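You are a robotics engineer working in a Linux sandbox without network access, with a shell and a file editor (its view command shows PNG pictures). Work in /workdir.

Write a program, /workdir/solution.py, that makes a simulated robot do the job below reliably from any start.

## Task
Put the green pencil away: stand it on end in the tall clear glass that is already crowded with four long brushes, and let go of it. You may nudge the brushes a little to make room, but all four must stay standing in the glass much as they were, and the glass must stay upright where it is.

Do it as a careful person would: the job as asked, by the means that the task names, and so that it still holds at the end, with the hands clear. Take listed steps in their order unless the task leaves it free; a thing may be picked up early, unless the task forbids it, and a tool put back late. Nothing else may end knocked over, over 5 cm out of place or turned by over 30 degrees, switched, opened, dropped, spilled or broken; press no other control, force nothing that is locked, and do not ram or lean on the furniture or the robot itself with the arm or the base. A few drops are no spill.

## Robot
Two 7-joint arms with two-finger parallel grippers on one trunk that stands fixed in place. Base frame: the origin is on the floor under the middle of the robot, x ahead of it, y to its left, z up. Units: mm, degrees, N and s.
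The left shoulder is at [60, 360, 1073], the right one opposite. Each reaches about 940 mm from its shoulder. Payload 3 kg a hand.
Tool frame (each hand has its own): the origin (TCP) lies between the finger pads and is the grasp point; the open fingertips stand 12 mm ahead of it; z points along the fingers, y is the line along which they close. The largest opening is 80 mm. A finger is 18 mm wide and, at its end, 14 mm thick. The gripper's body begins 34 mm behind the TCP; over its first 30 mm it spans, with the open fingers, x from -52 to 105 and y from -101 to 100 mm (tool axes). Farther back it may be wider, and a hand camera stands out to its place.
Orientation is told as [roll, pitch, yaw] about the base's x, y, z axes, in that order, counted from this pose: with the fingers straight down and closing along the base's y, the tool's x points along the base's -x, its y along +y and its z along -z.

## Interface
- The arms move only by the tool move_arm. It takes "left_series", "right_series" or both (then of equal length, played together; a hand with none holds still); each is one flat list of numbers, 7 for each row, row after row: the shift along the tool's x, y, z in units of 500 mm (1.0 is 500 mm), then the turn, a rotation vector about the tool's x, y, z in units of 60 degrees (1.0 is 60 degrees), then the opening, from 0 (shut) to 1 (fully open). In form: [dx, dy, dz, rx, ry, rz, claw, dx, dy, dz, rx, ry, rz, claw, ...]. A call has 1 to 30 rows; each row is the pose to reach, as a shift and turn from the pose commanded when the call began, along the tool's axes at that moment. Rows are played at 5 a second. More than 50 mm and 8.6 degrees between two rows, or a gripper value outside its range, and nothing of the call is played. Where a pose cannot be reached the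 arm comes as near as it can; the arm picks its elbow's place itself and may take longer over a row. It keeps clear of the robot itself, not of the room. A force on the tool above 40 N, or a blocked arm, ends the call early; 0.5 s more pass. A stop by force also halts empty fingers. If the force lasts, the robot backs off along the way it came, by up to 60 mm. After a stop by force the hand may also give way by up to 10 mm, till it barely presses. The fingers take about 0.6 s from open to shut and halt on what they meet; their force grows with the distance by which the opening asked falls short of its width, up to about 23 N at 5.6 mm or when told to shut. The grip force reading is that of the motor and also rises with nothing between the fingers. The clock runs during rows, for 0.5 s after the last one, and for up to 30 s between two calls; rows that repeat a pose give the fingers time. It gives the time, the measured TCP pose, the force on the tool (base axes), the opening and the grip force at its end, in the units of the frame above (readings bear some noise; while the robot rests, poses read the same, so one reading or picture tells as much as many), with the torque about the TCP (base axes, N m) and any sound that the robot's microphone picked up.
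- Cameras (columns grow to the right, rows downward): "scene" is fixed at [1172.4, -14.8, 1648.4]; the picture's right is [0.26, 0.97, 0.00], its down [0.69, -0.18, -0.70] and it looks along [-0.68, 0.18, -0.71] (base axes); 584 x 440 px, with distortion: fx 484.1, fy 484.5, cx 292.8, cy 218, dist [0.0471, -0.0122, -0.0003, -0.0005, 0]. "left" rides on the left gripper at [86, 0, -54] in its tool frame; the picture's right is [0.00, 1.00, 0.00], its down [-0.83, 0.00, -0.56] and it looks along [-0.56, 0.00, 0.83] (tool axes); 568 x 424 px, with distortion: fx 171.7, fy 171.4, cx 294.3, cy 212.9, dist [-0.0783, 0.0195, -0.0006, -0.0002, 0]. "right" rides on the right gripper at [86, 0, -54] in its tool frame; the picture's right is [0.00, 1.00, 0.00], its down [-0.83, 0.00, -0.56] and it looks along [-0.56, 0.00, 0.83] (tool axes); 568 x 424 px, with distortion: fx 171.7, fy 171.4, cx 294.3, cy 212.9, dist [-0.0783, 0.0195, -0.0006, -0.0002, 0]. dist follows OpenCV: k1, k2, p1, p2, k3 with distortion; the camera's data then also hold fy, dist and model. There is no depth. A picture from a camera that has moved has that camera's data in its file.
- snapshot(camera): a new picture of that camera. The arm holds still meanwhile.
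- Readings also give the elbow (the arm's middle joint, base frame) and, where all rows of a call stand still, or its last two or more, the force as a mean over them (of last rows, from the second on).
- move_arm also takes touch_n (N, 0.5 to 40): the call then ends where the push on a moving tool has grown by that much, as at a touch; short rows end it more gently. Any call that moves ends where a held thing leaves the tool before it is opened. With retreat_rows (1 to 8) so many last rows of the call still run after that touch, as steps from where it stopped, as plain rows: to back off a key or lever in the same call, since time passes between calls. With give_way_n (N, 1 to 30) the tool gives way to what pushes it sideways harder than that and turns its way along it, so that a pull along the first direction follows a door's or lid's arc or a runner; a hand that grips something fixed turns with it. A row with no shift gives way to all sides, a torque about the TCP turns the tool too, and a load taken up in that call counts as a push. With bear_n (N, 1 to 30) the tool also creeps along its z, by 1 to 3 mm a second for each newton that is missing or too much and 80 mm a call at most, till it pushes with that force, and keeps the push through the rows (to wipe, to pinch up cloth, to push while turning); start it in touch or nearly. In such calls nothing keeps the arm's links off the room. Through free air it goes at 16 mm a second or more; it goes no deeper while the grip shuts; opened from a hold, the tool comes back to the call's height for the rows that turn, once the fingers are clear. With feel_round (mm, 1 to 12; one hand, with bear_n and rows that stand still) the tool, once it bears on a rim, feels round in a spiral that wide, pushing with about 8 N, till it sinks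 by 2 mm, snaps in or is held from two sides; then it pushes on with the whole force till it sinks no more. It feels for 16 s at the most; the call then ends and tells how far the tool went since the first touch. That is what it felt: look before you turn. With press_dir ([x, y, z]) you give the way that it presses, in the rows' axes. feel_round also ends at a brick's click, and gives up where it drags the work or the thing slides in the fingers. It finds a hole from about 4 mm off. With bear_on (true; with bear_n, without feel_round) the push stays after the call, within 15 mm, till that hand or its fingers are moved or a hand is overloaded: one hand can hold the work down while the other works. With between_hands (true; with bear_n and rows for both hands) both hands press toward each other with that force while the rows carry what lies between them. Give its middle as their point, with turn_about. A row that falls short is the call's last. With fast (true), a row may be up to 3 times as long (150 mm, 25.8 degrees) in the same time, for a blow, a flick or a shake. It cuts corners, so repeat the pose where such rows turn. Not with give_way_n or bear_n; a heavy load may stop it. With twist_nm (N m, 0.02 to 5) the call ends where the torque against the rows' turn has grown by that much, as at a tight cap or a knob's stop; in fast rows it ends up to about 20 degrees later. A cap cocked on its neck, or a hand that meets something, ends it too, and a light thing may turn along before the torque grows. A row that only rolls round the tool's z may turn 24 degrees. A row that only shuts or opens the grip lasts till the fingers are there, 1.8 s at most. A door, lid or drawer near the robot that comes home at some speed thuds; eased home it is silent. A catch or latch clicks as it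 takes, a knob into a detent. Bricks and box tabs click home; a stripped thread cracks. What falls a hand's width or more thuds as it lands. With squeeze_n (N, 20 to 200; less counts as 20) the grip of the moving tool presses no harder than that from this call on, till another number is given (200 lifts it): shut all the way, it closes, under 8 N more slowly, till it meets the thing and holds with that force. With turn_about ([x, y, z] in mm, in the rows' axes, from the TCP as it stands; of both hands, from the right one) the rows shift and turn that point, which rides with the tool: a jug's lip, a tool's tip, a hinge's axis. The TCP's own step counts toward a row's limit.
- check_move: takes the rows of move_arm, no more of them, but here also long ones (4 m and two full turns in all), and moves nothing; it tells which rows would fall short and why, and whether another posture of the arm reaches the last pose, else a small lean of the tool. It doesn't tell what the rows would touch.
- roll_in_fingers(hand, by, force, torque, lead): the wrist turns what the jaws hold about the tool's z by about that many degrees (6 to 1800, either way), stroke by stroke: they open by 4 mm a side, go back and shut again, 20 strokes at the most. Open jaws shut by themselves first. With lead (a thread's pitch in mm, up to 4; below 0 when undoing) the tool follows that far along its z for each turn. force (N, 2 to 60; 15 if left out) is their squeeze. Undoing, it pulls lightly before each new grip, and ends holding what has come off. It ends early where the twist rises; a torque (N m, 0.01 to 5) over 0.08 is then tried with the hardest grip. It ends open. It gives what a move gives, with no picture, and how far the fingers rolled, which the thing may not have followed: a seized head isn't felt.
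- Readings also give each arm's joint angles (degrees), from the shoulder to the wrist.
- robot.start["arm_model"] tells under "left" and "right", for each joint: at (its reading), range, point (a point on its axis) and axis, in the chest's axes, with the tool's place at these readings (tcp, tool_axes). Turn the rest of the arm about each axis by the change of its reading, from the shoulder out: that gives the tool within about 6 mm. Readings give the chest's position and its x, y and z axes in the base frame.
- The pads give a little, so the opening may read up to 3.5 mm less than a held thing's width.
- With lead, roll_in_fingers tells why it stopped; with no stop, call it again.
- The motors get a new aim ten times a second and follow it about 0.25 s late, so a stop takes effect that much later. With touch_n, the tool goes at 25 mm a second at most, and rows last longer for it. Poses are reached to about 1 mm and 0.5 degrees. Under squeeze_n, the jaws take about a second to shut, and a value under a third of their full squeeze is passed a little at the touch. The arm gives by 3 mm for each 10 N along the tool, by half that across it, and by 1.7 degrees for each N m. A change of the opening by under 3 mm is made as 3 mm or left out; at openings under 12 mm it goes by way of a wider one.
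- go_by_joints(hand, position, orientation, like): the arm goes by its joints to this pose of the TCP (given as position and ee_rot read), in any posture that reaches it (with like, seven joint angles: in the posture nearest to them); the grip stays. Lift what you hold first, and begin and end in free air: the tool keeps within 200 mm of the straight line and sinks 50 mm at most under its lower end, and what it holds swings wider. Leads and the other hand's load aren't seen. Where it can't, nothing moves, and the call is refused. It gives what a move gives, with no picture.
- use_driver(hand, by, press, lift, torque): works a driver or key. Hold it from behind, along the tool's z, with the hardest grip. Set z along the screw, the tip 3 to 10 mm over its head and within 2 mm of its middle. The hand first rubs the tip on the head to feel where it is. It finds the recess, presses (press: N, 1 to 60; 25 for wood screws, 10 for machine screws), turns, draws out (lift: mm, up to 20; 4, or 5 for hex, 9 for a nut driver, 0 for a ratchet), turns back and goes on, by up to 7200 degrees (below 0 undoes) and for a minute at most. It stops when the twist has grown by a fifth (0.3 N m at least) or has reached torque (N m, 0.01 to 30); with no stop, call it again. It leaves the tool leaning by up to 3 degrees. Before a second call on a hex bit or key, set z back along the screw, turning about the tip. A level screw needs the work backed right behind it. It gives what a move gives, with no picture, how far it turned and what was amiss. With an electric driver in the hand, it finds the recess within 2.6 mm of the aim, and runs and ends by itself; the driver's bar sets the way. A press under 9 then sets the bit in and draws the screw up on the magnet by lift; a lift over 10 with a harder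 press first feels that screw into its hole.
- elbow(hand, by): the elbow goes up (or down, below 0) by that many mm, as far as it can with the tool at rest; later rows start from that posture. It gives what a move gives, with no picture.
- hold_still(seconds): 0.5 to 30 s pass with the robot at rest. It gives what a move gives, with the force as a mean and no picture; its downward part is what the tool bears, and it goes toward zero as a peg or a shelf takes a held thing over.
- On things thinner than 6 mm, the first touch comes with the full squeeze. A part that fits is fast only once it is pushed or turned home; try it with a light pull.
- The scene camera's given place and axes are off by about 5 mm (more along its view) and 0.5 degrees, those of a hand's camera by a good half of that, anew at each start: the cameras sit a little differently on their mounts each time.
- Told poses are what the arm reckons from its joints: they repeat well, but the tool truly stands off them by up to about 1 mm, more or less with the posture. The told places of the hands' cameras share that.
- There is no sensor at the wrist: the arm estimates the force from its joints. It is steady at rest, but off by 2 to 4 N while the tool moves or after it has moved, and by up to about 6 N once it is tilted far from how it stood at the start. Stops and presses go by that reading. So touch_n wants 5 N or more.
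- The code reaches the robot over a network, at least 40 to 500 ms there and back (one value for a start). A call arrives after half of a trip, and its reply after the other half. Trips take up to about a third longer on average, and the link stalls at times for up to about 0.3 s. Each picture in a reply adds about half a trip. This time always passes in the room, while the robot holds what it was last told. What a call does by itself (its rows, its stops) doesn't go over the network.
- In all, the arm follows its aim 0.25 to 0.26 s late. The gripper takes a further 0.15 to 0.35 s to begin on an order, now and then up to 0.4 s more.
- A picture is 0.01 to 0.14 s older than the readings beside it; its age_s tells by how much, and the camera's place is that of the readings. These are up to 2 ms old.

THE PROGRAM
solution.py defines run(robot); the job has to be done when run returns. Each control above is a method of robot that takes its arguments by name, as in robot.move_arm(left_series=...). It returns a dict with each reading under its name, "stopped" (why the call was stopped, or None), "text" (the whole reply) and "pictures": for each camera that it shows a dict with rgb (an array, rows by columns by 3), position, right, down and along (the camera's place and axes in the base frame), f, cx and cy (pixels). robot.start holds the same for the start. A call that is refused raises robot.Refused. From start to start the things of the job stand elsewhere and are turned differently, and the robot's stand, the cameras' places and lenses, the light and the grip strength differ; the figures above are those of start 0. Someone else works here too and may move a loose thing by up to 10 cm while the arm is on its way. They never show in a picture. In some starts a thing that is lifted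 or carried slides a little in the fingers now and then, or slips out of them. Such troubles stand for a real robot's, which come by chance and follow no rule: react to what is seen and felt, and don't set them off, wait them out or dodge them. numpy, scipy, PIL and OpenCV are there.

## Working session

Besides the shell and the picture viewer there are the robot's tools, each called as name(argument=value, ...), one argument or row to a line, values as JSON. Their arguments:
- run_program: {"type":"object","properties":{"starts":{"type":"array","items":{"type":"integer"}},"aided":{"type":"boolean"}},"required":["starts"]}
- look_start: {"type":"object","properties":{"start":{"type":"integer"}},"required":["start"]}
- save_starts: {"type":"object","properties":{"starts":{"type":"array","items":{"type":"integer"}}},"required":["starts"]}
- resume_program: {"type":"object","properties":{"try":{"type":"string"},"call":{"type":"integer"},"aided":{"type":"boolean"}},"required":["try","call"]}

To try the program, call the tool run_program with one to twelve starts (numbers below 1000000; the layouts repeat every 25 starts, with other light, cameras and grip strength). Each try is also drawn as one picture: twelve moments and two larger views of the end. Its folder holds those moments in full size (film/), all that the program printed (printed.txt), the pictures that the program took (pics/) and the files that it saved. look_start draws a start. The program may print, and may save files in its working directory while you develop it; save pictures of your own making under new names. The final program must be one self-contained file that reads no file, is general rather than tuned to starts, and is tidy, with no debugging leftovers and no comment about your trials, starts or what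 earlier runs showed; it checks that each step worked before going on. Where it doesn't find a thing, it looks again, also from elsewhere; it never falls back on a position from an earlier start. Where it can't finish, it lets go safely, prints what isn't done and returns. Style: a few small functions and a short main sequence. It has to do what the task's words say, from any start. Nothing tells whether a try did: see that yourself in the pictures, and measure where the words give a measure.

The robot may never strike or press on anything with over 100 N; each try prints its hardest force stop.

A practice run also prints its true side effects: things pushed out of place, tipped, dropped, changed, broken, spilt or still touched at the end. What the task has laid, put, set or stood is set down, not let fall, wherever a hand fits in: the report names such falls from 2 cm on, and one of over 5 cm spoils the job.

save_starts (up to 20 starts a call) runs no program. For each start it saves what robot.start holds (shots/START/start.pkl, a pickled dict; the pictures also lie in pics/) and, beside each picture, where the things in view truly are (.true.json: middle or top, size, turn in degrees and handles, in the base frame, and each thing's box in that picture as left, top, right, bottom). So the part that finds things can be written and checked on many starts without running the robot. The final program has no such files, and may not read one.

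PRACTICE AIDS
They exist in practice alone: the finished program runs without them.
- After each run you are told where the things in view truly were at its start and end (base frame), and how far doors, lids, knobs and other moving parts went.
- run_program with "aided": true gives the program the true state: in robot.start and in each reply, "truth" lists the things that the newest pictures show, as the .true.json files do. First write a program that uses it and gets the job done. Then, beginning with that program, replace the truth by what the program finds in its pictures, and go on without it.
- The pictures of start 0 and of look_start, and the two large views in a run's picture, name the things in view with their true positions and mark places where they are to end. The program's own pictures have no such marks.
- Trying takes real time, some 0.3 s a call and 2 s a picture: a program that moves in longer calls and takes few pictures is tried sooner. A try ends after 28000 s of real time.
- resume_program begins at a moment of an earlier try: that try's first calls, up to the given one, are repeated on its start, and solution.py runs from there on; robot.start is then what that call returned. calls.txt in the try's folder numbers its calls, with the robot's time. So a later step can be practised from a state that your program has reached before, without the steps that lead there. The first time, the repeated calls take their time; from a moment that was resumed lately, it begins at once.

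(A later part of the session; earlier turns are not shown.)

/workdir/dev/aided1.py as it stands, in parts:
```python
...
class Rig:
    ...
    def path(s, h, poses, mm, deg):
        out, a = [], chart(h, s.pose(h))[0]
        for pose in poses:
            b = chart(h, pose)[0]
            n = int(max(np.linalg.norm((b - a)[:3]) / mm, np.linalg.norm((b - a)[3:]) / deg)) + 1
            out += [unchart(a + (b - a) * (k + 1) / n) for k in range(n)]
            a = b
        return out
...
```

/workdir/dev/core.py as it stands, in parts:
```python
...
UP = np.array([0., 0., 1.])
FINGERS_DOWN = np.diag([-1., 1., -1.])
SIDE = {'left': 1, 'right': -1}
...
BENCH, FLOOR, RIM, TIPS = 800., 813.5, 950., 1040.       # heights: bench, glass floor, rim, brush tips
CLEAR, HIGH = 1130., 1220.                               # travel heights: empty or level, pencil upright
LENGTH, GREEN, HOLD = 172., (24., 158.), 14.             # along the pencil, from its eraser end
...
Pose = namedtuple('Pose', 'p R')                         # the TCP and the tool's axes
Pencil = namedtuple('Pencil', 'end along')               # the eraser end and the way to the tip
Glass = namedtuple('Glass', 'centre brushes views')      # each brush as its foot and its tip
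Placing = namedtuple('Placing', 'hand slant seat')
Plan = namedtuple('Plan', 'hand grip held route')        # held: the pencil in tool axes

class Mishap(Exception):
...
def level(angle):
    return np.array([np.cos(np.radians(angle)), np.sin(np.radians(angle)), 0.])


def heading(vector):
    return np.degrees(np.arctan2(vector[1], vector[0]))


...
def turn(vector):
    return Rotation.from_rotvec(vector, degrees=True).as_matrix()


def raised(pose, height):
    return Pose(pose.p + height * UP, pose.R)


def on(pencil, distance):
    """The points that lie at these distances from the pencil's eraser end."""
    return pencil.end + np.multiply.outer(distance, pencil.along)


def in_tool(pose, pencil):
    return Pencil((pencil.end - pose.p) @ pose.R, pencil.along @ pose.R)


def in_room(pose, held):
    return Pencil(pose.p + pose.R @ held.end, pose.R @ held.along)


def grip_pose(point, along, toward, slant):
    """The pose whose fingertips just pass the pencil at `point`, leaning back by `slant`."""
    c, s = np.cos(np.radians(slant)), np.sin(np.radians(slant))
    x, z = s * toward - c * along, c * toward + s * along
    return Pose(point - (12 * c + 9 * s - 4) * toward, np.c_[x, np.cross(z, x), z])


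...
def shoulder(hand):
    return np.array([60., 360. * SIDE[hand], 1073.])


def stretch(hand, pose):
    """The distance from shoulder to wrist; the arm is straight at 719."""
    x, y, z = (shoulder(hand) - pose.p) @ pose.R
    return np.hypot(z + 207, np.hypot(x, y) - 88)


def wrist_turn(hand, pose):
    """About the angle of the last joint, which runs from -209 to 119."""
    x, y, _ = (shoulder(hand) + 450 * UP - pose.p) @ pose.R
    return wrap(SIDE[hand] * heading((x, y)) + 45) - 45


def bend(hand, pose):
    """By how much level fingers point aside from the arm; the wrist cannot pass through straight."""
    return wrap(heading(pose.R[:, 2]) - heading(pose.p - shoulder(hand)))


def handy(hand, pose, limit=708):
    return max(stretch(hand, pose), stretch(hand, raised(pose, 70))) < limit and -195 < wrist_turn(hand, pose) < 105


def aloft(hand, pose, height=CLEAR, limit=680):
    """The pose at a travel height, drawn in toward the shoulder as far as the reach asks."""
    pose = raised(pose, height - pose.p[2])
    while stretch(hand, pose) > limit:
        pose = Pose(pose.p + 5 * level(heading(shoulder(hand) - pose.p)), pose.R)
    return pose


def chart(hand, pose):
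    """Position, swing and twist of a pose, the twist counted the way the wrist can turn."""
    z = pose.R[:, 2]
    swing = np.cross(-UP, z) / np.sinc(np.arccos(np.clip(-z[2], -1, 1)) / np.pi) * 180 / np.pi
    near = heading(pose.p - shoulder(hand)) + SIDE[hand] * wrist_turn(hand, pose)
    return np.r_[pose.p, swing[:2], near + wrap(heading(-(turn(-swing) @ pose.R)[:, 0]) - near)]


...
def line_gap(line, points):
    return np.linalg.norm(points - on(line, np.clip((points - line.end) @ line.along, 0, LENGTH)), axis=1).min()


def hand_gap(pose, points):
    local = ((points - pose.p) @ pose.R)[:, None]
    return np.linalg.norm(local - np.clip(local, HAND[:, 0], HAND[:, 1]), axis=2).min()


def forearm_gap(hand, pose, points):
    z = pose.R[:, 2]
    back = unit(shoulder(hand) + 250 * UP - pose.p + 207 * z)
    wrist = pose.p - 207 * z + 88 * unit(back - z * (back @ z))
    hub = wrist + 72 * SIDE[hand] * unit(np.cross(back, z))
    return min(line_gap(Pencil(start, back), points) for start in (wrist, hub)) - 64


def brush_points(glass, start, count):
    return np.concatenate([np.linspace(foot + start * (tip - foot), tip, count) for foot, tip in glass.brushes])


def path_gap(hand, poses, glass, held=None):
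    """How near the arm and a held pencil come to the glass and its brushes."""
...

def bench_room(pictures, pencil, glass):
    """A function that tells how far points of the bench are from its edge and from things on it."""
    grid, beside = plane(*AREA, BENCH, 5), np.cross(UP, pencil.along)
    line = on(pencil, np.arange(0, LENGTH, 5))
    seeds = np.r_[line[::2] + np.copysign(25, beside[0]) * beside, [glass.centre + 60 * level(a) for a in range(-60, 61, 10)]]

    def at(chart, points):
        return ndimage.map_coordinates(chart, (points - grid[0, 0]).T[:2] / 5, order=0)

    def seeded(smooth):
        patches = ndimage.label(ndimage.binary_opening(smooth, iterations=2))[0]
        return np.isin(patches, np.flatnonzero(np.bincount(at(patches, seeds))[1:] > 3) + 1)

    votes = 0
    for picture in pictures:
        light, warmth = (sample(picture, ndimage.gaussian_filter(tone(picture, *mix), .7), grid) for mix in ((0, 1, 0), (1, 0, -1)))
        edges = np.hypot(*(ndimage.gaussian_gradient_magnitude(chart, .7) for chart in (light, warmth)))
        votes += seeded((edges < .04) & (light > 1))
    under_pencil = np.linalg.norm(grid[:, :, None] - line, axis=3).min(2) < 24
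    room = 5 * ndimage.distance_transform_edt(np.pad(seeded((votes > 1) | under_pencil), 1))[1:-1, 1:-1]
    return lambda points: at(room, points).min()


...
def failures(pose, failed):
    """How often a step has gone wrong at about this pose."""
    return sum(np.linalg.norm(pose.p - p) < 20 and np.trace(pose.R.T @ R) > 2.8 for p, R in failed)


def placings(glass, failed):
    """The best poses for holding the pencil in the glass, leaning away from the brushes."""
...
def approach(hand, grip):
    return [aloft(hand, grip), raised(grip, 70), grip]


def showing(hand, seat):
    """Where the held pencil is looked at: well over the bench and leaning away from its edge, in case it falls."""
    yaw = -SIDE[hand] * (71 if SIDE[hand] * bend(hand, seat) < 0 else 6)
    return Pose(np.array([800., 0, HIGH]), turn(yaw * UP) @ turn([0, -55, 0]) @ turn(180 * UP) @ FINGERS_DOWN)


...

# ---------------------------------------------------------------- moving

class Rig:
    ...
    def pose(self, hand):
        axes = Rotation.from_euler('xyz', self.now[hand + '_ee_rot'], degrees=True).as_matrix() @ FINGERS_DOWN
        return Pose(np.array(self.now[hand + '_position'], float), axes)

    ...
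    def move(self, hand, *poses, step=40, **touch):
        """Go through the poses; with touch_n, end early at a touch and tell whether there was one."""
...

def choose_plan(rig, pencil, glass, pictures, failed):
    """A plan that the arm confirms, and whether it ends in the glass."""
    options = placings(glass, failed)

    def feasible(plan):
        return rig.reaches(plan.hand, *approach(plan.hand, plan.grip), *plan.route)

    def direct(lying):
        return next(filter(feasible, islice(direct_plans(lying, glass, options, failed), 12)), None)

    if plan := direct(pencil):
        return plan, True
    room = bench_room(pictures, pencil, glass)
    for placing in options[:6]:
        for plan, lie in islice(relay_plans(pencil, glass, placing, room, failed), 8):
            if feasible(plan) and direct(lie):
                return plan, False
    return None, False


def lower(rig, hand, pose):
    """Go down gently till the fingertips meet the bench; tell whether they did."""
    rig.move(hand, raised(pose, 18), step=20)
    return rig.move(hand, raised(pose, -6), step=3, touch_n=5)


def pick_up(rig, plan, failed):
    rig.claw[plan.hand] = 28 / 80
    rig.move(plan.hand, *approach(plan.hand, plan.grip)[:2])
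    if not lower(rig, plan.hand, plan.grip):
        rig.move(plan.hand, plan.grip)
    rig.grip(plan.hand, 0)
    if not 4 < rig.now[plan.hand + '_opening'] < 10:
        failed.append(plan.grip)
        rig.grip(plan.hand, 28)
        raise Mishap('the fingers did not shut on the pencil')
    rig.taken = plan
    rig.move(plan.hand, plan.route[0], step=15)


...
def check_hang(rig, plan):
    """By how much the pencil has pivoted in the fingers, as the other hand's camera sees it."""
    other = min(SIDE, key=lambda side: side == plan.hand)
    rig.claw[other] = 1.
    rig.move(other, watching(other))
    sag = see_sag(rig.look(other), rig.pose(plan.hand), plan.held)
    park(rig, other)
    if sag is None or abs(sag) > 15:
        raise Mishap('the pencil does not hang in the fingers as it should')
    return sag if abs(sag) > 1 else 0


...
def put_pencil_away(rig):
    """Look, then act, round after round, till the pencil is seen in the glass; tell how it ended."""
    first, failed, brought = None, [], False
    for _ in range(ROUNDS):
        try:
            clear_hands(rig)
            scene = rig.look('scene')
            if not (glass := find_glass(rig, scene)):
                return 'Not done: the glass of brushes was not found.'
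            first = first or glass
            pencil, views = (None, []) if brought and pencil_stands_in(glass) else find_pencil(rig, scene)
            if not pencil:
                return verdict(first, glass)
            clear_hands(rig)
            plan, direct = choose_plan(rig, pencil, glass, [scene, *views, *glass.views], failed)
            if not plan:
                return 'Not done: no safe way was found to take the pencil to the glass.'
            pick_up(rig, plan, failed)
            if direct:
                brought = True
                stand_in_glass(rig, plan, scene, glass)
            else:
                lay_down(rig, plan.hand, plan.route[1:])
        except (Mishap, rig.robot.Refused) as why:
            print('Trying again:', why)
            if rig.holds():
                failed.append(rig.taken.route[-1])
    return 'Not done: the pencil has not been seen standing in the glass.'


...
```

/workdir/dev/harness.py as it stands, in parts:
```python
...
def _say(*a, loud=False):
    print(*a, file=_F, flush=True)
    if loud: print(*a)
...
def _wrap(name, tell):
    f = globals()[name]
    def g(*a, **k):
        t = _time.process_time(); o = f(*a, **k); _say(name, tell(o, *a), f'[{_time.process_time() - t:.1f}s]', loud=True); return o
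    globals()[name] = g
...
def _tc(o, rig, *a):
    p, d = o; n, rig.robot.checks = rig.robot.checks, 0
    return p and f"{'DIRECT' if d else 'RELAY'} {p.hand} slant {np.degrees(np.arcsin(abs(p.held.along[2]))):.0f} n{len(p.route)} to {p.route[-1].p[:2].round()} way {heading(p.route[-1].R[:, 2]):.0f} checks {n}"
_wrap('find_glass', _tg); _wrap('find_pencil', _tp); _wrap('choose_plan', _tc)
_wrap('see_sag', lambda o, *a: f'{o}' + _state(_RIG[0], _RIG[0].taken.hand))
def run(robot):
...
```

```bash
cd /workdir && cp dev/core.py dev/core_v4.py && python - <<'E'
s=open('dev/core.py').read()
def sub(a,b,count=1):
    global s
    assert s.count(a)>=1,a
    s=s.replace(a,b,count)
def between(a,b,new):
    global s
    i=s.index(a); j=s.index(b,i); s=s[:i]+new+s[j:]
sub("Placing = namedtuple('Placing', 'hand slant seat')\nPlan = namedtuple('Plan', 'hand grip held route')        # held: the pencil in tool axes",
"Bench = namedtuple('Bench', 'edge room')                 # the front edge's x; the free room round points\nPlacing = namedtuple('Placing', 'hand slant seat')\nPlan = namedtuple('Plan', 'hand opening grip held route')  # held: the pencil in tool axes")
sub("(12 * c + 9 * s - 4)","(12 * c + 9 * abs(s) - 4)")
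sub("-195 < wrist_turn(hand, pose) < 105","-203 < wrist_turn(hand, pose) < 112")
sub('''def bench_room(pictures, pencil, glass):
    """A function that tells how far points of the bench are from its edge and from things on it."""''','''def see_bench(pictures, pencil, glass):
    """The bare part of the bench: the smooth patch round the pencil and the glass."""''')
sub("    return lambda points: at(room, points).min()\n","    return Bench(grid[np.argmax(np.sum(room > 0, axis=1) > 40), 0, 0], lambda points: at(room, points).min())\n")
between("def showing","# ---------------------------------------------------------------- moving",'''def showing(hand, seat, bench):
    """Where the held pencil is looked at: over the bench and leaning away from its edge, in case it falls."""
    place = np.array([np.clip(bench.edge + 95, 700, 820), 0, HIGH])
    yaw = heading(place - shoulder(hand)) + SIDE[hand] * (20 if SIDE[hand] * bend(hand, seat) > 0 else -45)
    return Pose(place, turn(yaw * UP) @ turn([0, -55, 0]) @ turn(180 * UP) @ FINGERS_DOWN)


def watching(hand, shown):
    """The pose from which this hand's camera looks level at the pencil that is shown."""
    return Pose(shown.p + (-185, 205 * SIDE[hand], -10), turn(-55 * SIDE[hand] * UP) @ turn([0, -48, 0]) @ FINGERS_DOWN)


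def direct_plans(pencil, glass, bench, options, failed):
    """Ways to take the pencil by its eraser end and stand it in the glass."""
    for hand, slant, seat in options:
        grip = grip_pose(on(pencil, HOLD), pencil.along, -UP, slant)
        if handy(hand, grip) and not failures(grip, failed) and path_gap(hand, approach(hand, grip), glass) > 20:
            held = in_tool(grip, pencil)
            finish = [showing(hand, seat, bench), aloft(hand, seat, HIGH, 710), raised(seat, 165)]
            for detour, margin in (([], 25), ([aloft(hand, grip, CLEAR, 700)], 5)):
                start = [raised(grip, 70), *detour]
                if path_gap(hand, start + finish[:1], glass, held) > margin and path_gap(hand, finish, glass, held) > -3:
                    yield Plan(hand, 28, grip, held, start + finish + [seat])


def relay_grips(pencil, glass, taker, failed):
    """Grips anywhere along the pencil, surest first; a skewed one turns the pencil as it shuts."""
    found = []
    for hand, way, spot, slant, skew in product(SIDE, (1, -1), (HOLD, 50, 86, 120, 148), (0, 12, 22, -20, -35), range(-50, 51, 25)):
        point, swing = on(pencil, spot), turn(skew * UP)
        grip = grip_pose(point, way * swing @ pencil.along, -UP, slant)
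        if handy(hand, grip, 712) and (gap := path_gap(hand, approach(hand, grip), glass)) > 5:
            held = in_tool(grip, Pencil(point + swing @ (pencil.end - point), swing @ pencil.along))
            cost = abs(spot - 86) / 6 + abs(slant) / 4 + 2 * abs(skew) + max(0, stretch(hand, grip) - 690) + 2 * max(0, 35 - gap)
            if not skew or path_gap(hand, [grip], glass, held) > 5:
                found.append((cost + 10 * (hand != taker) + 30 * failures(grip, failed), Plan(hand, 28 + abs(skew) / 2.5, grip, held, [])))
    return [plan for _, plan in sorted(found, key=lambda entry: entry[0])]


def effort(hand, start, goal):
    change = chart(hand, goal) - chart(hand, start)
    return np.hypot(*change[:2]) + abs(change[5])


def free_lies(glass, bench, options):
    """Places for the pencil on bare bench, each with a cost that is low where the way on to the glass is easy."""
    for x, y, angle in product(range(625, 876, 25), range(-450, 551, 50), range(0, 360, 15)):
        lie = Pencil(np.array([x, y, BENCH + 4]) - LENGTH / 2 * level(angle), level(angle))
        space = bench.room(on(lie, np.arange(-20, LENGTH + 5, 12)))
        if space > 30 and line_gap(lie, glass.centre[None] + BENCH * UP) > 110:
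            cost = x / 5
            for rank, (hand, slant, seat) in enumerate(options[:4]):
                grip = grip_pose(on(lie, HOLD), lie.along, -UP, slant)
                if handy(hand, grip, 690) and -170 < wrist_turn(hand, grip) < 80:
                    cost = min(cost, rank + effort(hand, grip, seat) / 15)
            yield cost - min(space, 80) / 2, lie


def relay_plans(taking, lies, glass, failed):
    """Ways to lay the pencil down elsewhere, low over the bench or high over the glass, each with the place."""
    hand, _, grip, held, _ = taking
    found, margin = [], min(15, path_gap(hand, [grip, raised(grip, 70)], glass, held) - 2)
    for cost, lie in lies:
        axes = turn((heading(lie.along) - heading(grip.R @ held.along)) * UP) @ grip.R
        lay = Pose(lie.end - axes @ held.end, axes)
        if handy(hand, lay, 700):
            cost += effort(hand, grip, lay) / 20 + 30 * failures(lay, failed)
            found += [(cost, False, lay, lie), (cost + 20, True, lay, lie)]
    found.sort(key=lambda entry: entry[0])
    for rank in np.unique(np.geomspace(1, len(found), 60).astype(int)) if found else ():
        _, high, lay, lie = found[rank - 1]
        detour = [*approach(hand, grip)[1::-1], *approach(hand, lay)[:2]] if high else []
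        route = [raised(grip, 30), *detour, raised(lay, 30)]
        if path_gap(hand, approach(hand, lay), glass) > 25 and path_gap(hand, route, glass, held) > margin:
            yield taking._replace(route=route + [lay]), lie


''')
between("def choose_plan","def lower",'''def choose_plan(rig, pencil, glass, bench, failed):
    """A plan that the arm confirms, and whether it ends in the glass."""
    options, fallback = placings(glass, failed), None

    def feasible(plan):
        return rig.reaches(plan.hand, *approach(plan.hand, plan.grip), *plan.route)

    def direct(lying):
        return next(filter(feasible, islice(direct_plans(lying, glass, bench, options, failed), 12)), None)

    if (plan := direct(pencil)) or not options:
        return plan, True
    lies = list(free_lies(glass, bench, options))
    for taking in islice(filter(feasible, relay_grips(pencil, glass, options[0].hand, failed)[:40]), 8):
        for plan, lie in islice(relay_plans(taking, lies, glass, failed), 8):
            if feasible(plan):
                if direct(lie):
                    return plan, False
                fallback = fallback or plan
    return fallback, False


''')
sub("rig.claw[plan.hand] = 28 / 80","rig.claw[plan.hand] = plan.opening / 80")
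sub("rig.move(other, watching(other))","rig.move(other, watching(other, rig.pose(plan.hand)))")
sub("            plan, direct = choose_plan(rig, pencil, glass, [scene, *views, *glass.views], failed)\n","            bench = see_bench([scene, *views, *glass.views], pencil, glass)\n            plan, direct = choose_plan(rig, pencil, glass, bench, failed)\n")
open('dev/core.py','w').write(s)
h=open('dev/harness.py').read()
h=h.replace("_wrap('see_sag'","_wrap('see_bench', lambda o, *a: o.edge)\n_wrap('see_sag'")
open('dev/harness.py','w').write(h)
E
cat > dev/cover2.py <<'E'
import sys,time,pickle,os; os.environ['OMP_NUM_THREADS']=os.environ['OPENBLAS_NUM_THREADS']='1'; sys.path.insert(0,'dev')
import core
from core import *
from multiprocessing import Pool
def true_glass(x,y,yaw):
    c=np.array([x,y,0.])
    return Glass(c,np.array([[c+r0*level(a0+yaw)+FLOOR*UP,c+r1*level(a1+yaw)+TIPS*UP] for (r0,a0),(r1,a1) in [((14,18),(31,17)),((14,50),(31,47)),((15,100),(30,96)),((10,200),(39,116))]]),[])
LAY=[(604,641,468),(660,737,202),(702,770,231),(666,758,225),(648,772,92),(608,762,-93),(660,784,171),(612,859,238),(608,810,282),(652,707,-29),(712,808,255),(582,697,195),(648,782,-84),(664,741,231),(616,684,270)]
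class Fake:
    def reaches(s,hand,*poses): return all(stretch(hand,p)<717 and -207<wrist_turn(hand,p)<117 for p in core.between(hand,list(poses),60,20))
_pl=placings; memo={}
def pl(glass,failed):
    k=glass.brushes.tobytes()
    if k not in memo: memo[k]=_pl(glass,failed)
    return memo[k]
core.placings=pl
def case(seed,mode):
    r=np.random.default_rng(seed); e,x,y=LAY[seed%15]; g=true_glass(x,y,r.uniform(0,360))
    while True:
        c=np.array([r.uniform(e+25,min(e+300,930)),r.uniform(-400,500),804]) if mode!='near' else g.centre+r.uniform(40,130)*level(r.uniform(0,360))+804*UP
        if mode=='far': c[:2]=r.uniform(840,930),r.uniform(-200,200)
        a=r.uniform(0,360); p=Pencil(c-86*level(a),level(a))
        if c[0]>e+25 and line_gap(p,g.centre[None]+804*UP)>37: break
    room=lambda P:min((P[:,0]-e-8).min(),(e+330-P[:,0]).min(),np.linalg.norm(P[:,:2]-g.centre[:2],axis=1).min()-50,np.linalg.norm(P[:,:2]-(e+100,-300),axis=1).min()-35)
    return p,g,Bench(e+5,room)
def job(a):
    p,g,b=case(*a); t=time.process_time(); plan,d=choose_plan(Fake(),p,g,b,[])
    kind='none' if not plan else 'direct' if d else 'relay'
    if kind=='relay':
        if not next(direct_plans(in_room(plan.route[-1],plan.held),g,b,pl(g,[]),[]),None): kind='plain'
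    return a,kind,on(p,86)[:2].round(),round(heading(p.along)),g.centre[:2],round(line_gap(p,g.centre[None]+804*UP)),len(pl(g,[])),plan and (plan.opening,len(plan.route),round(np.degrees(np.arcsin(plan.grip.R[2,0])))),round(time.process_time()-t,1),None if plan else len(relay_grips(p,g,'left',[]))
if __name__=='__main__':
    from collections import Counter
    n=int(sys.argv[1])
    for mode in sys.argv[2:]:
        with Pool(2) as P: R=P.map(job,[(s,mode) for s in range(n)],1)
        print(mode,Counter(r[1] for r in R),'time',np.percentile([r[8] for r in R],[50,90,100]),'skew',Counter(r[7][0] for r in R if r[7]),'slant',Counter(-r[7][2] for r in R if r[7]),'high',sum(r[7][1]==7 for r in R if r[7]))
        for r in R:
            if r[1]=='none': print('  ',*r)
E
time python dev/cover2.py 60 any near far
```

```text
any Counter({'relay': 42, 'direct': 15, 'none': 2, 'plain': 1}) time [2.  2.7 3.5] skew Counter({28.0: 52, 38.0: 6}) slant Counter({0: 25, -35: 9, -20: 7, 20: 5, 22: 4, 12: 4, 10: 4}) high 4
   (8, 'any') none [ 905. -113.] -76 [810. 282.] 320 3 None 1.4 0
   (28, 'any') none [902. 289.] 12 [741. 231.] 87 6 None 1.5 0
near Counter({'relay': 34, 'direct': 15, 'none': 9, 'plain': 2}) time [1.95 3.1  8.5 ] skew Counter({28: 41, 38.0: 5, 48.0: 5}) slant Counter({-35: 16, 22: 11, 20: 9, 0: 5, 12: 5, 10: 3, -20: 2}) high 8
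   (4, 'near') none [857.  79.] 29 [772.  92.] 53 11 None 1.7 0
   (20, 'near') none [821. -37.] -172 [762. -93.] 48 3 None 1.6 0
   (22, 'near') none [940. 232.] -53 [859. 238.] 61 6 None 1.6 0
   (25, 'near') none [822. 293.] -3 [808. 255.] 38 8 None 2.0 1
   (37, 'near') none [949. 280.] -107 [859. 238.] 74 9 None 1.6 0
   (40, 'near') none [904. 218.] 21 [808. 255.] 69 9 None 1.3 0
   (43, 'near') none [785. 237.] -58 [741. 231.] 40 12 None 2.0 0
   (52, 'near') none [947. 220.] 143 [859. 238.] 38 9 None 1.6 0
   (55, 'near') none [922. 307.] 177 [808. 255.] 63 9 None 1.2 0
far Counter({'relay': 31, 'none': 18, 'direct': 11}) time [1.5 1.9 2.2] skew Counter({28: 30, 38.0: 7, 48.0: 5}) slant Counter({-35: 23, 10: 8, 22: 3, -20: 3, 20: 2, 12: 2, 0: 1}) high 4
   (4, 'far') none [918.  18.] -35 [772.  92.] 80 11 None 1.4 0
   (6, 'far') none [874. 195.] -132 [784. 171.] 50 9 None 1.5 0
   (18, 'far') none [847. 188.] -157 [758. 225.] 69 9 None 1.7 0
   (20, 'far') none [887. -36.] 26 [762. -93.] 51 3 None 1.4 0
   (24, 'far') none [886.  26.] -155 [707. -29.] 102 6 None 1.6 0
   (34, 'far') none [899.  -6.] -76 [772.  92.] 107 15 None 1.4 0
   (35, 'far') none [ 925. -161.] 0 [762. -93.] 103 3 None 1.5 0
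   (41, 'far') none [914. 140.] 126 [697. 195.] 168 12 None 1.6 0
   (42, 'far') none [ 903. -162.] -9 [782. -84.] 74 14 None 1.4 0
   (43, 'far') none [916.  35.] 81 [741. 231.] 219 12 None 1.3 0
   (45, 'far') none [913.   4.] -79 [641. 468.] 458 14 None 1.7 0
   (46, 'far') none [896. 174.] 31 [737. 202.] 111 12 None 1.5 0
   (47, 'far') none [849. 187.] 115 [770. 231.] 53 7 None 1.5 0
   (48, 'far') none [903.  61.] -49 [758. 225.] 133 9 None 1.4 0
   (49, 'far') none [896.  62.] 5 [772.  92.] 53 6 None 1.5 0
   (50, 'far') none [ 928. -105.] -127 [762. -93.] 140 14 None 1.4 0
   (56, 'far') none [905.  18.] 85 [697. 195.] 235 12 None 1.5 0
   (57, 'far') none [871. -42.] 56 [782. -84.] 51 14 None 1.5 0
real	2m48.429s
user	5m23.611s
sys	0m0.262s
```

```bash
cd /workdir && cat > dev/why.py <<'E'
import sys; sys.path.insert(0,'dev')
from cover2 import *
for a in [(28,'any'),(4,'near'),(20,'near'),(25,'near'),(40,'near'),(43,'near'),(55,'near'),(4,'far'),(6,'far'),(18,'far'),(24,'far'),(34,'far'),(35,'far'),(41,'far'),(42,'far'),(46,'far'),(48,'far'),(8,'any')]:
    p,g,b=case(*a)
    wall=[g.centre+30*level(t)+z*UP for t in range(0,360,30) for z in np.linspace(BENCH,RIM,8)]; pts=np.r_[wall,brush_points(g,.65,6)]
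    out=[];n=0
    for hand,way,spot,slant,skew in product(SIDE,(1,-1),(HOLD,50,86,120,148),(0,12,22,-20,-35,-45),range(-75,76,25)):
        grip=grip_pose(on(p,spot),way*turn(skew*UP)@p.along,-UP,slant)
        if handy(hand,grip,712):
            n+=1
            gs=[(round(hand_gap(q,pts)),round(forearm_gap(hand,q,pts))) for q in (grip,raised(grip,70),aloft(hand,grip))]
            out.append((min(gs[0]),hand,way,spot,slant,skew,gs,round(path_gap(hand,approach(hand,grip),g))))
    out.sort(key=lambda e:-e[0]); print(a,n,out[:1], max([o[-1] for o in out],default=None))
E
python dev/why.py
```

```text
(28, 'any') 93 [(21, 'left', 1, 14.0, -45, 75, [(29, 21), (28, 46), (76, 233)], 19)] 19
(4, 'near') 98 [(0, 'left', 1, 14.0, 12, -75, [(0, 14), (0, 31), (85, 237)], 0)] 0
(20, 'near') 184 [(12, 'left', 1, 86, -45, -75, [(12, 48), (9, 54), (90, 214)], 7)] 7
(25, 'near') 230 [(14, 'left', -1, 14.0, -45, 25, [(14, 154), (16, 151), (78, 220)], 12)] 12
(40, 'near') 81 [(11, 'left', -1, 14.0, -45, 25, [(11, 75), (7, 96), (78, 215)], 5)] 5
(43, 'near') 295 [(12, 'left', -1, 14.0, -45, 25, [(12, 64), (11, 98), (102, 236)], 10)] 10
(55, 'near') 61 [(17, 'left', 1, 148, -45, -75, [(17, 39), (20, 56), (79, 243)], 6)] 6
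(4, 'far') 12 [(0, 'left', -1, 14.0, -35, 25, [(0, 2), (0, 22), (91, 169)], 0)] 0
(6, 'far') 92 [(0, 'left', 1, 14.0, -45, -50, [(0, 1), (0, -2), (115, 117)], -2)] 0
(18, 'far') 156 [(14, 'left', 1, 120, -45, 50, [(14, 59), (11, 56), (75, 216)], 3)] 3
(24, 'far') 42 [(4, 'left', -1, 148, -45, 75, [(4, 30), (3, 39), (108, 213)], 2)] 2
(34, 'far') 5 [(-7, 'left', -1, 14.0, -45, 75, [(0, -7), (0, 0), (83, 137)], -7)] -7
(35, 'far') 36 [(25, 'right', -1, 14.0, -45, 75, [(25, 40), (23, 49), (110, 220)], 21)] 21
(41, 'far') 29 [(-26, 'left', -1, 148, -35, -75, [(14, -26), (14, -18), (105, 181)], -26)] -26
(42, 'far') 60 [(23, 'right', -1, 14.0, -45, 75, [(23, 60), (21, 71), (82, 224)], 20)] 20
(46, 'far') 58 [(0, 'left', 1, 14.0, 12, 25, [(0, 2), (0, 17), (83, 247)], 0)] 0
(48, 'far') 27 [(42, 'left', -1, 50, -45, 75, [(42, 43), (42, 42), (102, 182)], 30)] 30
(8, 'any') 17 [(345, 'right', 1, 120, -45, -50, [(345, 364), (345, 366), (376, 456)], 345)] 345
```

```bash
cd /workdir && python - <<'E'
s=open('dev/core.py').read()
a="""    for hand, way, spot, slant, skew in product(SIDE, (1, -1), (HOLD, 50, 86, 120, 148), (0, 12, 22, -20, -35), range(-50, 51, 25)):
"""
b="""    spots, slants, skews = (HOLD, 50, 86, 120, 148), (0, 12, 22, -20, -33, -42), range(-60, 61, 20)
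    for hand, way, spot, slant, skew in product(SIDE, (1, -1), spots, slants, skews):
"""
assert a in s; s=s.replace(a,b).replace("28 + abs(skew) / 2.5","28 + skew ** 2 / 100")
open('dev/core.py','w').write(s)
E
cat > dev/prelude.py <<'E'

# ======== practice only: first lay the pencil in an awkward place ========
MODE, SALT = '@MODE', @SALT
_choose, _done = choose_plan, []
def choose_plan(rig, pencil, glass, bench, failed):
    if _done and np.linalg.norm(_done[-1].end - pencil.end) < 30 or len(_done) > 2 or (_done and _done[0] is None):
        _done[:] = [Pencil(np.zeros(3), UP)] * 3
        return _choose(rig, pencil, glass, bench, failed)
    r = np.random.default_rng(SALT + int(glass.centre[0] / 20))
    grips = relay_grips(pencil, glass, 'left', [])
    if MODE == 'skew':
        want = r.choice([32, 44, 64]); grips = [g for g in grips if g.opening == want and (g.grip.R[2, 0] > .3) == (SALT % 2 == 1)]
        lies = list(free_lies(glass, bench, placings(glass, [])))
        for g in grips[:10]:
            for plan, lie in islice(relay_plans(g, lies, glass, []), 3):
                if rig.reaches(plan.hand, *approach(plan.hand, plan.grip), *plan.route):
                    _done[:] = [Pencil(np.zeros(3), UP)] * 3
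                    _say('PRELUDE skew opening', want, 'slant', round(-np.degrees(np.arcsin(plan.grip.R[2, 0]))), 'to', on(lie, 86)[:2], round(heading(lie.along)), loud=True); return plan, False
        return _choose(rig, pencil, glass, bench, failed)
    grips = [g for g in grips if g.opening == 28]
    for _ in range(300):
        c = glass.centre + r.uniform(42, 100) * level(r.uniform(0, 360)) + 804 * UP
        if MODE == 'far': c[:2] = r.uniform(850, 920), r.uniform(-200, 200)
        a = r.uniform(0, 360); lie = Pencil(c - 86 * level(a), level(a))
        if c[0] < bench.edge + 40 or line_gap(lie, glass.centre[None] + 804 * UP) < 42 or on(lie, np.array([0, 172]))[:, 0].max() > bench.edge + 325: continue
        for hand, o, grip, held, _ in grips:
            axes = turn((a - heading(grip.R @ held.along)) * UP) @ grip.R; lay = Pose(lie.end - axes @ held.end, axes)
            if handy(hand, lay, 712) and path_gap(hand, approach(hand, lay), glass, held) > 6:
                plan = Plan(hand, o, grip, held, [raised(grip, 30), *approach(hand, grip)[1::-1], *approach(hand, lay)[:2], raised(lay, 30), lay])
                if path_gap(hand, plan.route, glass, held) > 6 and rig.reaches(hand, *approach(hand, grip), *plan.route):
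                    _done.append(lie); _say('PRELUDE to', c[:2], round(a), 'slant', round(-np.degrees(np.arcsin(grip.R[2, 0]))), loud=True); return plan, False
    return _choose(rig, pencil, glass, bench, failed)
E
python - <<'E'
h=open('/workdir/dev/harness.py').read()
h=h.replace("slant {np.degrees(np.arcsin(abs(p.held.along[2]))):.0f} ","slant {-np.degrees(np.arcsin(p.grip.R[2, 0])):.0f} o{p.opening:.0f} ")
open('/workdir/dev/harness.py','w').write(h)
E
cat > dev/build.sh <<'E'
cd /workdir; cat dev/core.py dev/harness.py > solution.py
[ -n "$1" ] && sed "s/@MODE/$1/; s/@SALT/$2/" dev/prelude.py >> solution.py; python -c "import ast;ast.parse(open('solution.py').read())"
E
sh dev/build.sh far 1; python dev/cover2.py 60 far | cut -c1-250
```

```text
far Counter({'relay': 36, 'none': 13, 'direct': 11}) time [1.7  2.11 2.4 ] skew Counter({28: 28, 32.0: 8, 44.0: 6, 64.0: 5}) slant Counter({-42: 24, 10: 8, -33: 7, -20: 3, 20: 2, 12: 2, 0: 1}) high 6
   (4, 'far') none [918.  18.] -35 [772.  92.] 80 11 None 1.5 0
   (6, 'far') none [874. 195.] -132 [784. 171.] 50 9 None 1.7 0
   (20, 'far') none [887. -36.] 26 [762. -93.] 51 3 None 1.5 0
   (24, 'far') none [886.  26.] -155 [707. -29.] 102 6 None 1.7 0
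   (34, 'far') none [899.  -6.] -76 [772.  92.] 107 15 None 1.3 0
   (41, 'far') none [914. 140.] 126 [697. 195.] 168 12 None 1.8 0
   (42, 'far') none [ 903. -162.] -9 [782. -84.] 74 14 None 1.6 0
   (43, 'far') none [916.  35.] 81 [741. 231.] 219 12 None 1.4 0
   (46, 'far') none [896. 174.] 31 [737. 202.] 111 12 None 1.4 0
   (47, 'far') none [849. 187.] 115 [770. 231.] 53 7 None 1.6 0
   (49, 'far') none [896.  62.] 5 [772.  92.] 53 6 None 1.7 0
   (50, 'far') none [ 928. -105.] -127 [762. -93.] 140 14 None 1.6 0
   (57, 'far') none [871. -42.] 56 [782. -84.] 51 14 None 1.6 0
```

run_program(
  starts=[52,60,55,58],
  aided=true,
)

```text
start 52: the program ran to its end; ended at 516 s after 227 calls; force stops 0; side effects: none; picture: runs/016_start52/film.png
truly, at the start (base frame, mm): pencil middle [811.0, -169.0, 804.0], turned -84.0 degrees; tall glass middle [770.0, 231.0, 875.0], turned -22.0 degrees; art brush middle [791.0, 230.0, 926.0], turned -3.0 degrees; art brush middle [789.0, 241.0, 926.0], turned 28.0 degrees; art brush middle [775.0, 252.0, 926.0], turned 76.0 degrees; art brush middle [763.0, 250.0, 924.0], turned 73.0 degrees
truly, at the end (base frame, mm): pencil middle [768.0, 212.0, 899.0], turned 71.0 degrees; tall glass middle [770.0, 231.0, 875.0], turned -21.0 degrees; art brush middle [791.0, 230.0, 926.0], turned -3.0 degrees; art brush middle [789.0, 241.0, 926.0], turned 28.0 degrees; art brush middle [775.0, 252.0, 926.0], turned 76.0 degrees; art brush middle [763.0, 250.0, 924.0], turned 73.0 degrees; eraser middle [729.0, -300.0, 806.0], turned -90.0 degrees
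truly, parts that move: engraver emergency stop slides from 0 (shut) to 6 (open) mm: 0 at the start, 0 to 0 on the way, 0 at the end
find_glass [768.8 232.5] n4 err [-1.2  1.5] [0.4s]
find_pencil [ 810.  -169.4] -84 err 0.3 -1.1 -0.5 [2.2s]
see_bench 720.0 [0.1s]
PRELUDE to [859.5 -77.4] 209 slant -20
find_glass [769.2 232.2] n4 err [-0.8  1.2] [0.3s]
find_pencil [858.  -79.8] -152 err 2.2 -0.3 -0.7 [2.1s]
see_bench 720.0 [0.1s]
choose_plan RELAY right slant -33 o28 n3 to [775. -50.] way 90 checks 5 [1.5s]
find_glass [769.  232.5] n4 err [-1.   1.5] [0.3s]
find_pencil [775.3 -47.8] -90 err 0.8 -0.7 -0.4 [2.1s]
see_bench 720.0 [0.1s]
choose_plan DIRECT left slant 0 o28 n5 to [768. 210.] way 48 checks 1 [0.5s]
Trying again: the pencil has slipped out of the fingers
find_glass [769.  232.2] n4 err [-1.   1.2] [0.3s]
find_pencil [787.7  14.6] -101 err -1.3 -1.6 0.4 [2.1s]
see_bench 720.0 [0.1s]
choose_plan RELAY right slant 22 o28 n3 to [775. -50.] way 90 checks 4 [2.2s]
find_glass [769.2 232.3] n4 err [-0.8  1.3] [0.3s]
find_pencil [774.7 -51.2] -90 err 0.2 -0.3 0.2 [2.0s]
see_bench 720.0 [0.1s]
choose_plan DIRECT left slant 0 o28 n5 to [768. 210.] way 48 checks 1 [0.6s]
Trying again: the pencil has slipped out of the fingers
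find_glass [769.2 232.5] n4 err [-0.8  1.5] [0.3s]
find_pencil [773.2 -53.2] -98 err 2.6 -2.4 -0.1 [2.5s]
see_bench 720.0 [0.1s]
choose_plan DIRECT left slant 10 o28 n5 to [767. 209.] way 48 checks 1 [0.8s]
Trying again: the pencil has slipped out of the fingers
find_glass [769.2 232.3] n4 err [-0.8  1.3] [0.4s]
find_pencil [773.  -37.1] -98 err -1.3 -4.2 -0.5 [2.6s]
see_bench 720.0 [0.2s]
choose_plan DIRECT left slant 10 o28 n5 to [771. 211.] way 48 checks 1 [0.4s]
Trying again: the pencil has slipped out of the fingers
find_glass [769.3 232.3] n4 err [-0.7  1.3] [0.3s]
find_pencil [772.5 -34. ] -98 err 0.2 -1.5 -0.4 [2.1s]
see_bench 720.0 [0.1s]
choose_plan DIRECT left slant 0 o28 n5 to [768. 210.] way 48 checks 1 [0.5s]
see_sag -0.14182114773946428 inhand [0.4 0.6 0.2] sag 0.2 [0.1s]
find_glass [769.2 232.5] n4 err [-0.8  1.5] [0.3s]
Done: the pencil stands in the glass, and the brushes are as they were.

start 60: the program ran to its end; ended at 350 s after 152 calls; force stops 0; side effects: none; picture: runs/016_start60/film.png
truly, at the start (base frame, mm): pencil middle [745.0, -168.0, 804.0], turned 118.0 degrees; tall glass middle [808.0, 255.0, 875.0], turned -105.0 degrees; art brush middle [809.0, 234.0, 926.0], turned -87.0 degrees; art brush middle [820.0, 237.0, 926.0], turned -56.0 degrees; art brush middle [830.0, 252.0, 926.0], turned -8.0 degrees; art brush middle [826.0, 264.0, 924.0], turned -11.0 degrees; eraser middle [850.0, -183.0, 806.0], turned -90.0 degrees
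truly, at the end (base frame, mm): pencil middle [813.0, 265.0, 898.0], turned -131.0 degrees; tall glass middle [808.0, 255.0, 875.0], turned -105.0 degrees; art brush middle [809.0, 234.0, 926.0], turned -87.0 degrees; art brush middle [820.0, 237.0, 926.0], turned -56.0 degrees; art brush middle [830.0, 252.0, 926.0], turned -8.0 degrees; art brush middle [826.0, 264.0, 924.0], turned -11.0 degrees
truly, parts that move: engraver emergency stop slides from 0 (shut) to 6 (open) mm: 0 at the start, 0 to 0 on the way, 0 at the end
find_glass [806.8 255.7] n4 err [-1.2  0.7] [0.4s]
find_pencil [ 745.4 -167.7] 118 err 0.1 -0.5 0.2 [2.2s]
see_bench 720.0 [0.1s]
PRELUDE to [892.2 -64.5] 224 slant 22
find_glass [807.  255.5] n4 err [-1.   0.5] [0.3s]
find_pencil [891.1 -65.7] -136 err 2.6 -1.5 -0.0 [2.0s]
see_bench 720.0 [0.1s]
choose_plan RELAY right slant 22 o28 n3 to [800. -62.] way 90 checks 5 [1.0s]
Trying again: the fingers did not shut on the pencil
find_glass [807.  255.7] n4 err [-1.   0.7] [0.3s]
find_pencil [853.   28.3] -139 err 0.6 -2.3 0.2 [2.0s]
see_bench 720.0 [0.1s]
choose_plan RELAY right slant 22 o28 n3 to [800. -62.] way 90 checks 4 [1.3s]
Trying again: the pencil has slipped out of the fingers
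find_glass [806.8 255.7] n4 err [-1.2  0.7] [0.3s]
find_pencil [849.4  29.1] -139 err -0.2 -2.6 0.3 [2.0s]
see_bench 720.0 [0.1s]
choose_plan RELAY right slant 22 o28 n3 to [800. -62.] way 90 checks 4 [1.4s]
find_glass [806.8 255.8] n4 err [-1.2  0.8] [0.3s]
find_pencil [795.8  -0. ] -91 err 0.0 -2.2 -0.6 [2.0s]
see_bench 720.0 [0.1s]
choose_plan DIRECT left slant 0 o28 n5 to [789. 259.] way -78 checks 1 [0.6s]
see_sag 0.05802405146190705 inhand [0.  0.3 0.6] sag 0.4 [0.1s]
find_glass [806.8 255.8] n4 err [-1.2  0.8] [0.3s]
Done: the pencil stands in the glass, and the brushes are as they were.

start 55: the program ran to its end; ended at 255 s after 114 calls; force stops 0; side effects: none; picture: runs/016_start55/film.png
truly, at the start (base frame, mm): pencil middle [698.0, 35.0, 804.0], turned 155.0 degrees; tall glass middle [762.0, -93.0, 875.0], turned 46.0 degrees; art brush middle [771.0, -74.0, 926.0], turned 64.0 degrees; art brush middle [760.0, -72.0, 926.0], turned 96.0 degrees; art brush middle [744.0, -80.0, 926.0], turned 144.0 degrees; art brush middle [742.0, -93.0, 924.0], turned 140.0 degrees
truly, at the end (base frame, mm): pencil middle [771.0, -110.0, 900.0], turned 110.0 degrees; tall glass middle [762.0, -93.0, 875.0], turned 46.0 degrees; art brush middle [771.0, -74.0, 926.0], turned 64.0 degrees; art brush middle [760.0, -72.0, 926.0], turned 96.0 degrees; art brush middle [744.0, -80.0, 926.0], turned 144.0 degrees; art brush middle [742.0, -93.0, 924.0], turned 140.0 degrees
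truly, parts that move: engraver emergency stop slides from 0 (shut) to 6 (open) mm: 0 at the start, 0 to 0 on the way, 0 at the end
find_glass [761.8 -93.2] n4 err [-0.2 -0.2] [0.4s]
find_pencil [696.7  36.6] 155 err 1.8 -0.9 0.1 [2.2s]
see_bench 620.0 [0.1s]
PRELUDE to [866.  176.1] 240 slant 22
find_glass [761.8 -93. ] n4 err [-0.2  0. ] [0.3s]
find_pencil [865.9 179.7] -120 err -1.8 -2.3 -0.0 [5.9s]
see_bench 620.0 [0.1s]
choose_plan RELAY left slant 22 o28 n3 to [650. 162.] way -90 checks 5 [1.7s]
find_glass [761.8 -93.2] n4 err [-0.2 -0.2] [0.3s]
find_pencil [649.1 102. ] 90 err 1.0 0.9 0.1 [2.1s]
see_bench 620.0 [0.1s]
choose_plan DIRECT right slant 0 o28 n6 to [ 772. -113.] way 78 checks 1 [0.8s]
see_sag 0.09900324415799015 inhand [ 1.   0.4 -0.3] sag -0.1 [0.1s]
find_glass [761.7 -93.2] n4 err [-0.3 -0.2] [0.3s]
Done: the pencil stands in the glass, and the brushes are as they were.

start 58: the program ran to its end; ended at 154 s after 79 calls; force stops 0; side effects: none; picture: runs/016_start58/film.png
truly, at the start (base frame, mm): pencil middle [668.0, -166.0, 804.0], turned 131.0 degrees; tall glass middle [810.0, 282.0, 875.0], turned 36.0 degrees; art brush middle [822.0, 299.0, 926.0], turned 54.0 degrees; art brush middle [811.0, 303.0, 926.0], turned 86.0 degrees; art brush middle [795.0, 298.0, 926.0], turned 134.0 degrees; art brush middle [790.0, 286.0, 924.0], turned 131.0 degrees
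truly, at the end (base frame, mm): pencil middle [854.0, 105.0, 804.0], turned 57.0 degrees; tall glass middle [810.0, 282.0, 875.0], turned 36.0 degrees; art brush middle [822.0, 299.0, 926.0], turned 54.0 degrees; art brush middle [811.0, 303.0, 926.0], turned 86.0 degrees; art brush middle [795.0, 298.0, 926.0], turned 134.0 degrees; art brush middle [790.0, 286.0, 924.0], turned 131.0 degrees; miniature dining chair middle [1090.0, 57.0, 835.0], turned -90.0 degrees; miniature dining chair middle [1091.0, 134.0, 835.0], turned 91.0 degrees; miniature dining table middle [1128.0, 94.0, 834.0], turned -90.0 degrees; miniature dining chair middle [1124.0, 60.0, 835.0], turned -90.0 degrees; miniature dining chair middle [1125.0, 133.0, 835.0], turned 89.0 degrees
truly, parts that move: engraver emergency stop slides from 0 (shut) to 6 (open) mm: 0 at the start, 0 to 0 on the way, 0 at the end; engraver hood turns from 0 (shut) to 135 (open) degrees: -0 at the start, -0 to -0 on the way, -0 at the end
find_glass [810.7 281.5] n4 err [ 0.7 -0.5] [0.4s]
find_pencil [ 667.  -165.7] 131 err 0.9 0.6 0.2 [2.2s]
see_bench 620.0 [0.1s]
PRELUDE to [854.1 106. ] 57 slant -42
Trying again: the arm fell short of its pose
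Trying again: the arm fell short of its pose
Trying again: the arm fell short of its pose
Trying again: the arm fell short of its pose
Trying again: the arm fell short of its pose
Trying again: the arm fell short of its pose
Trying again: the arm fell short of its pose
Trying again: the arm fell short of its pose
Trying again: the arm fell short of its pose
Trying again: the arm fell short of its pose
Trying again: the arm fell short of its pose
Trying again: the arm fell short of its pose
Trying again: the arm fell short of its pose
Trying again: the arm fell short of its pose
Trying again: the arm fell short of its pose
Trying again: the arm fell short of its pose
Trying again: the arm fell short of its pose
find_glass [810.8 281.5] n4 err [ 0.8 -0.5] [0.3s]
find_pencil [ 667.3 -166.4] 132 err 1.0 0.1 0.6 [2.2s]
see_bench 620.0 [0.1s]
PRELUDE to [854.1 106. ] 57 slant -42
Trying again: the arm fell short of its pose
Trying again: the arm fell short of its pose
Not done: the pencil has not been seen standing in the glass.
The hands could not be cleared: the arm fell short of its pose
```

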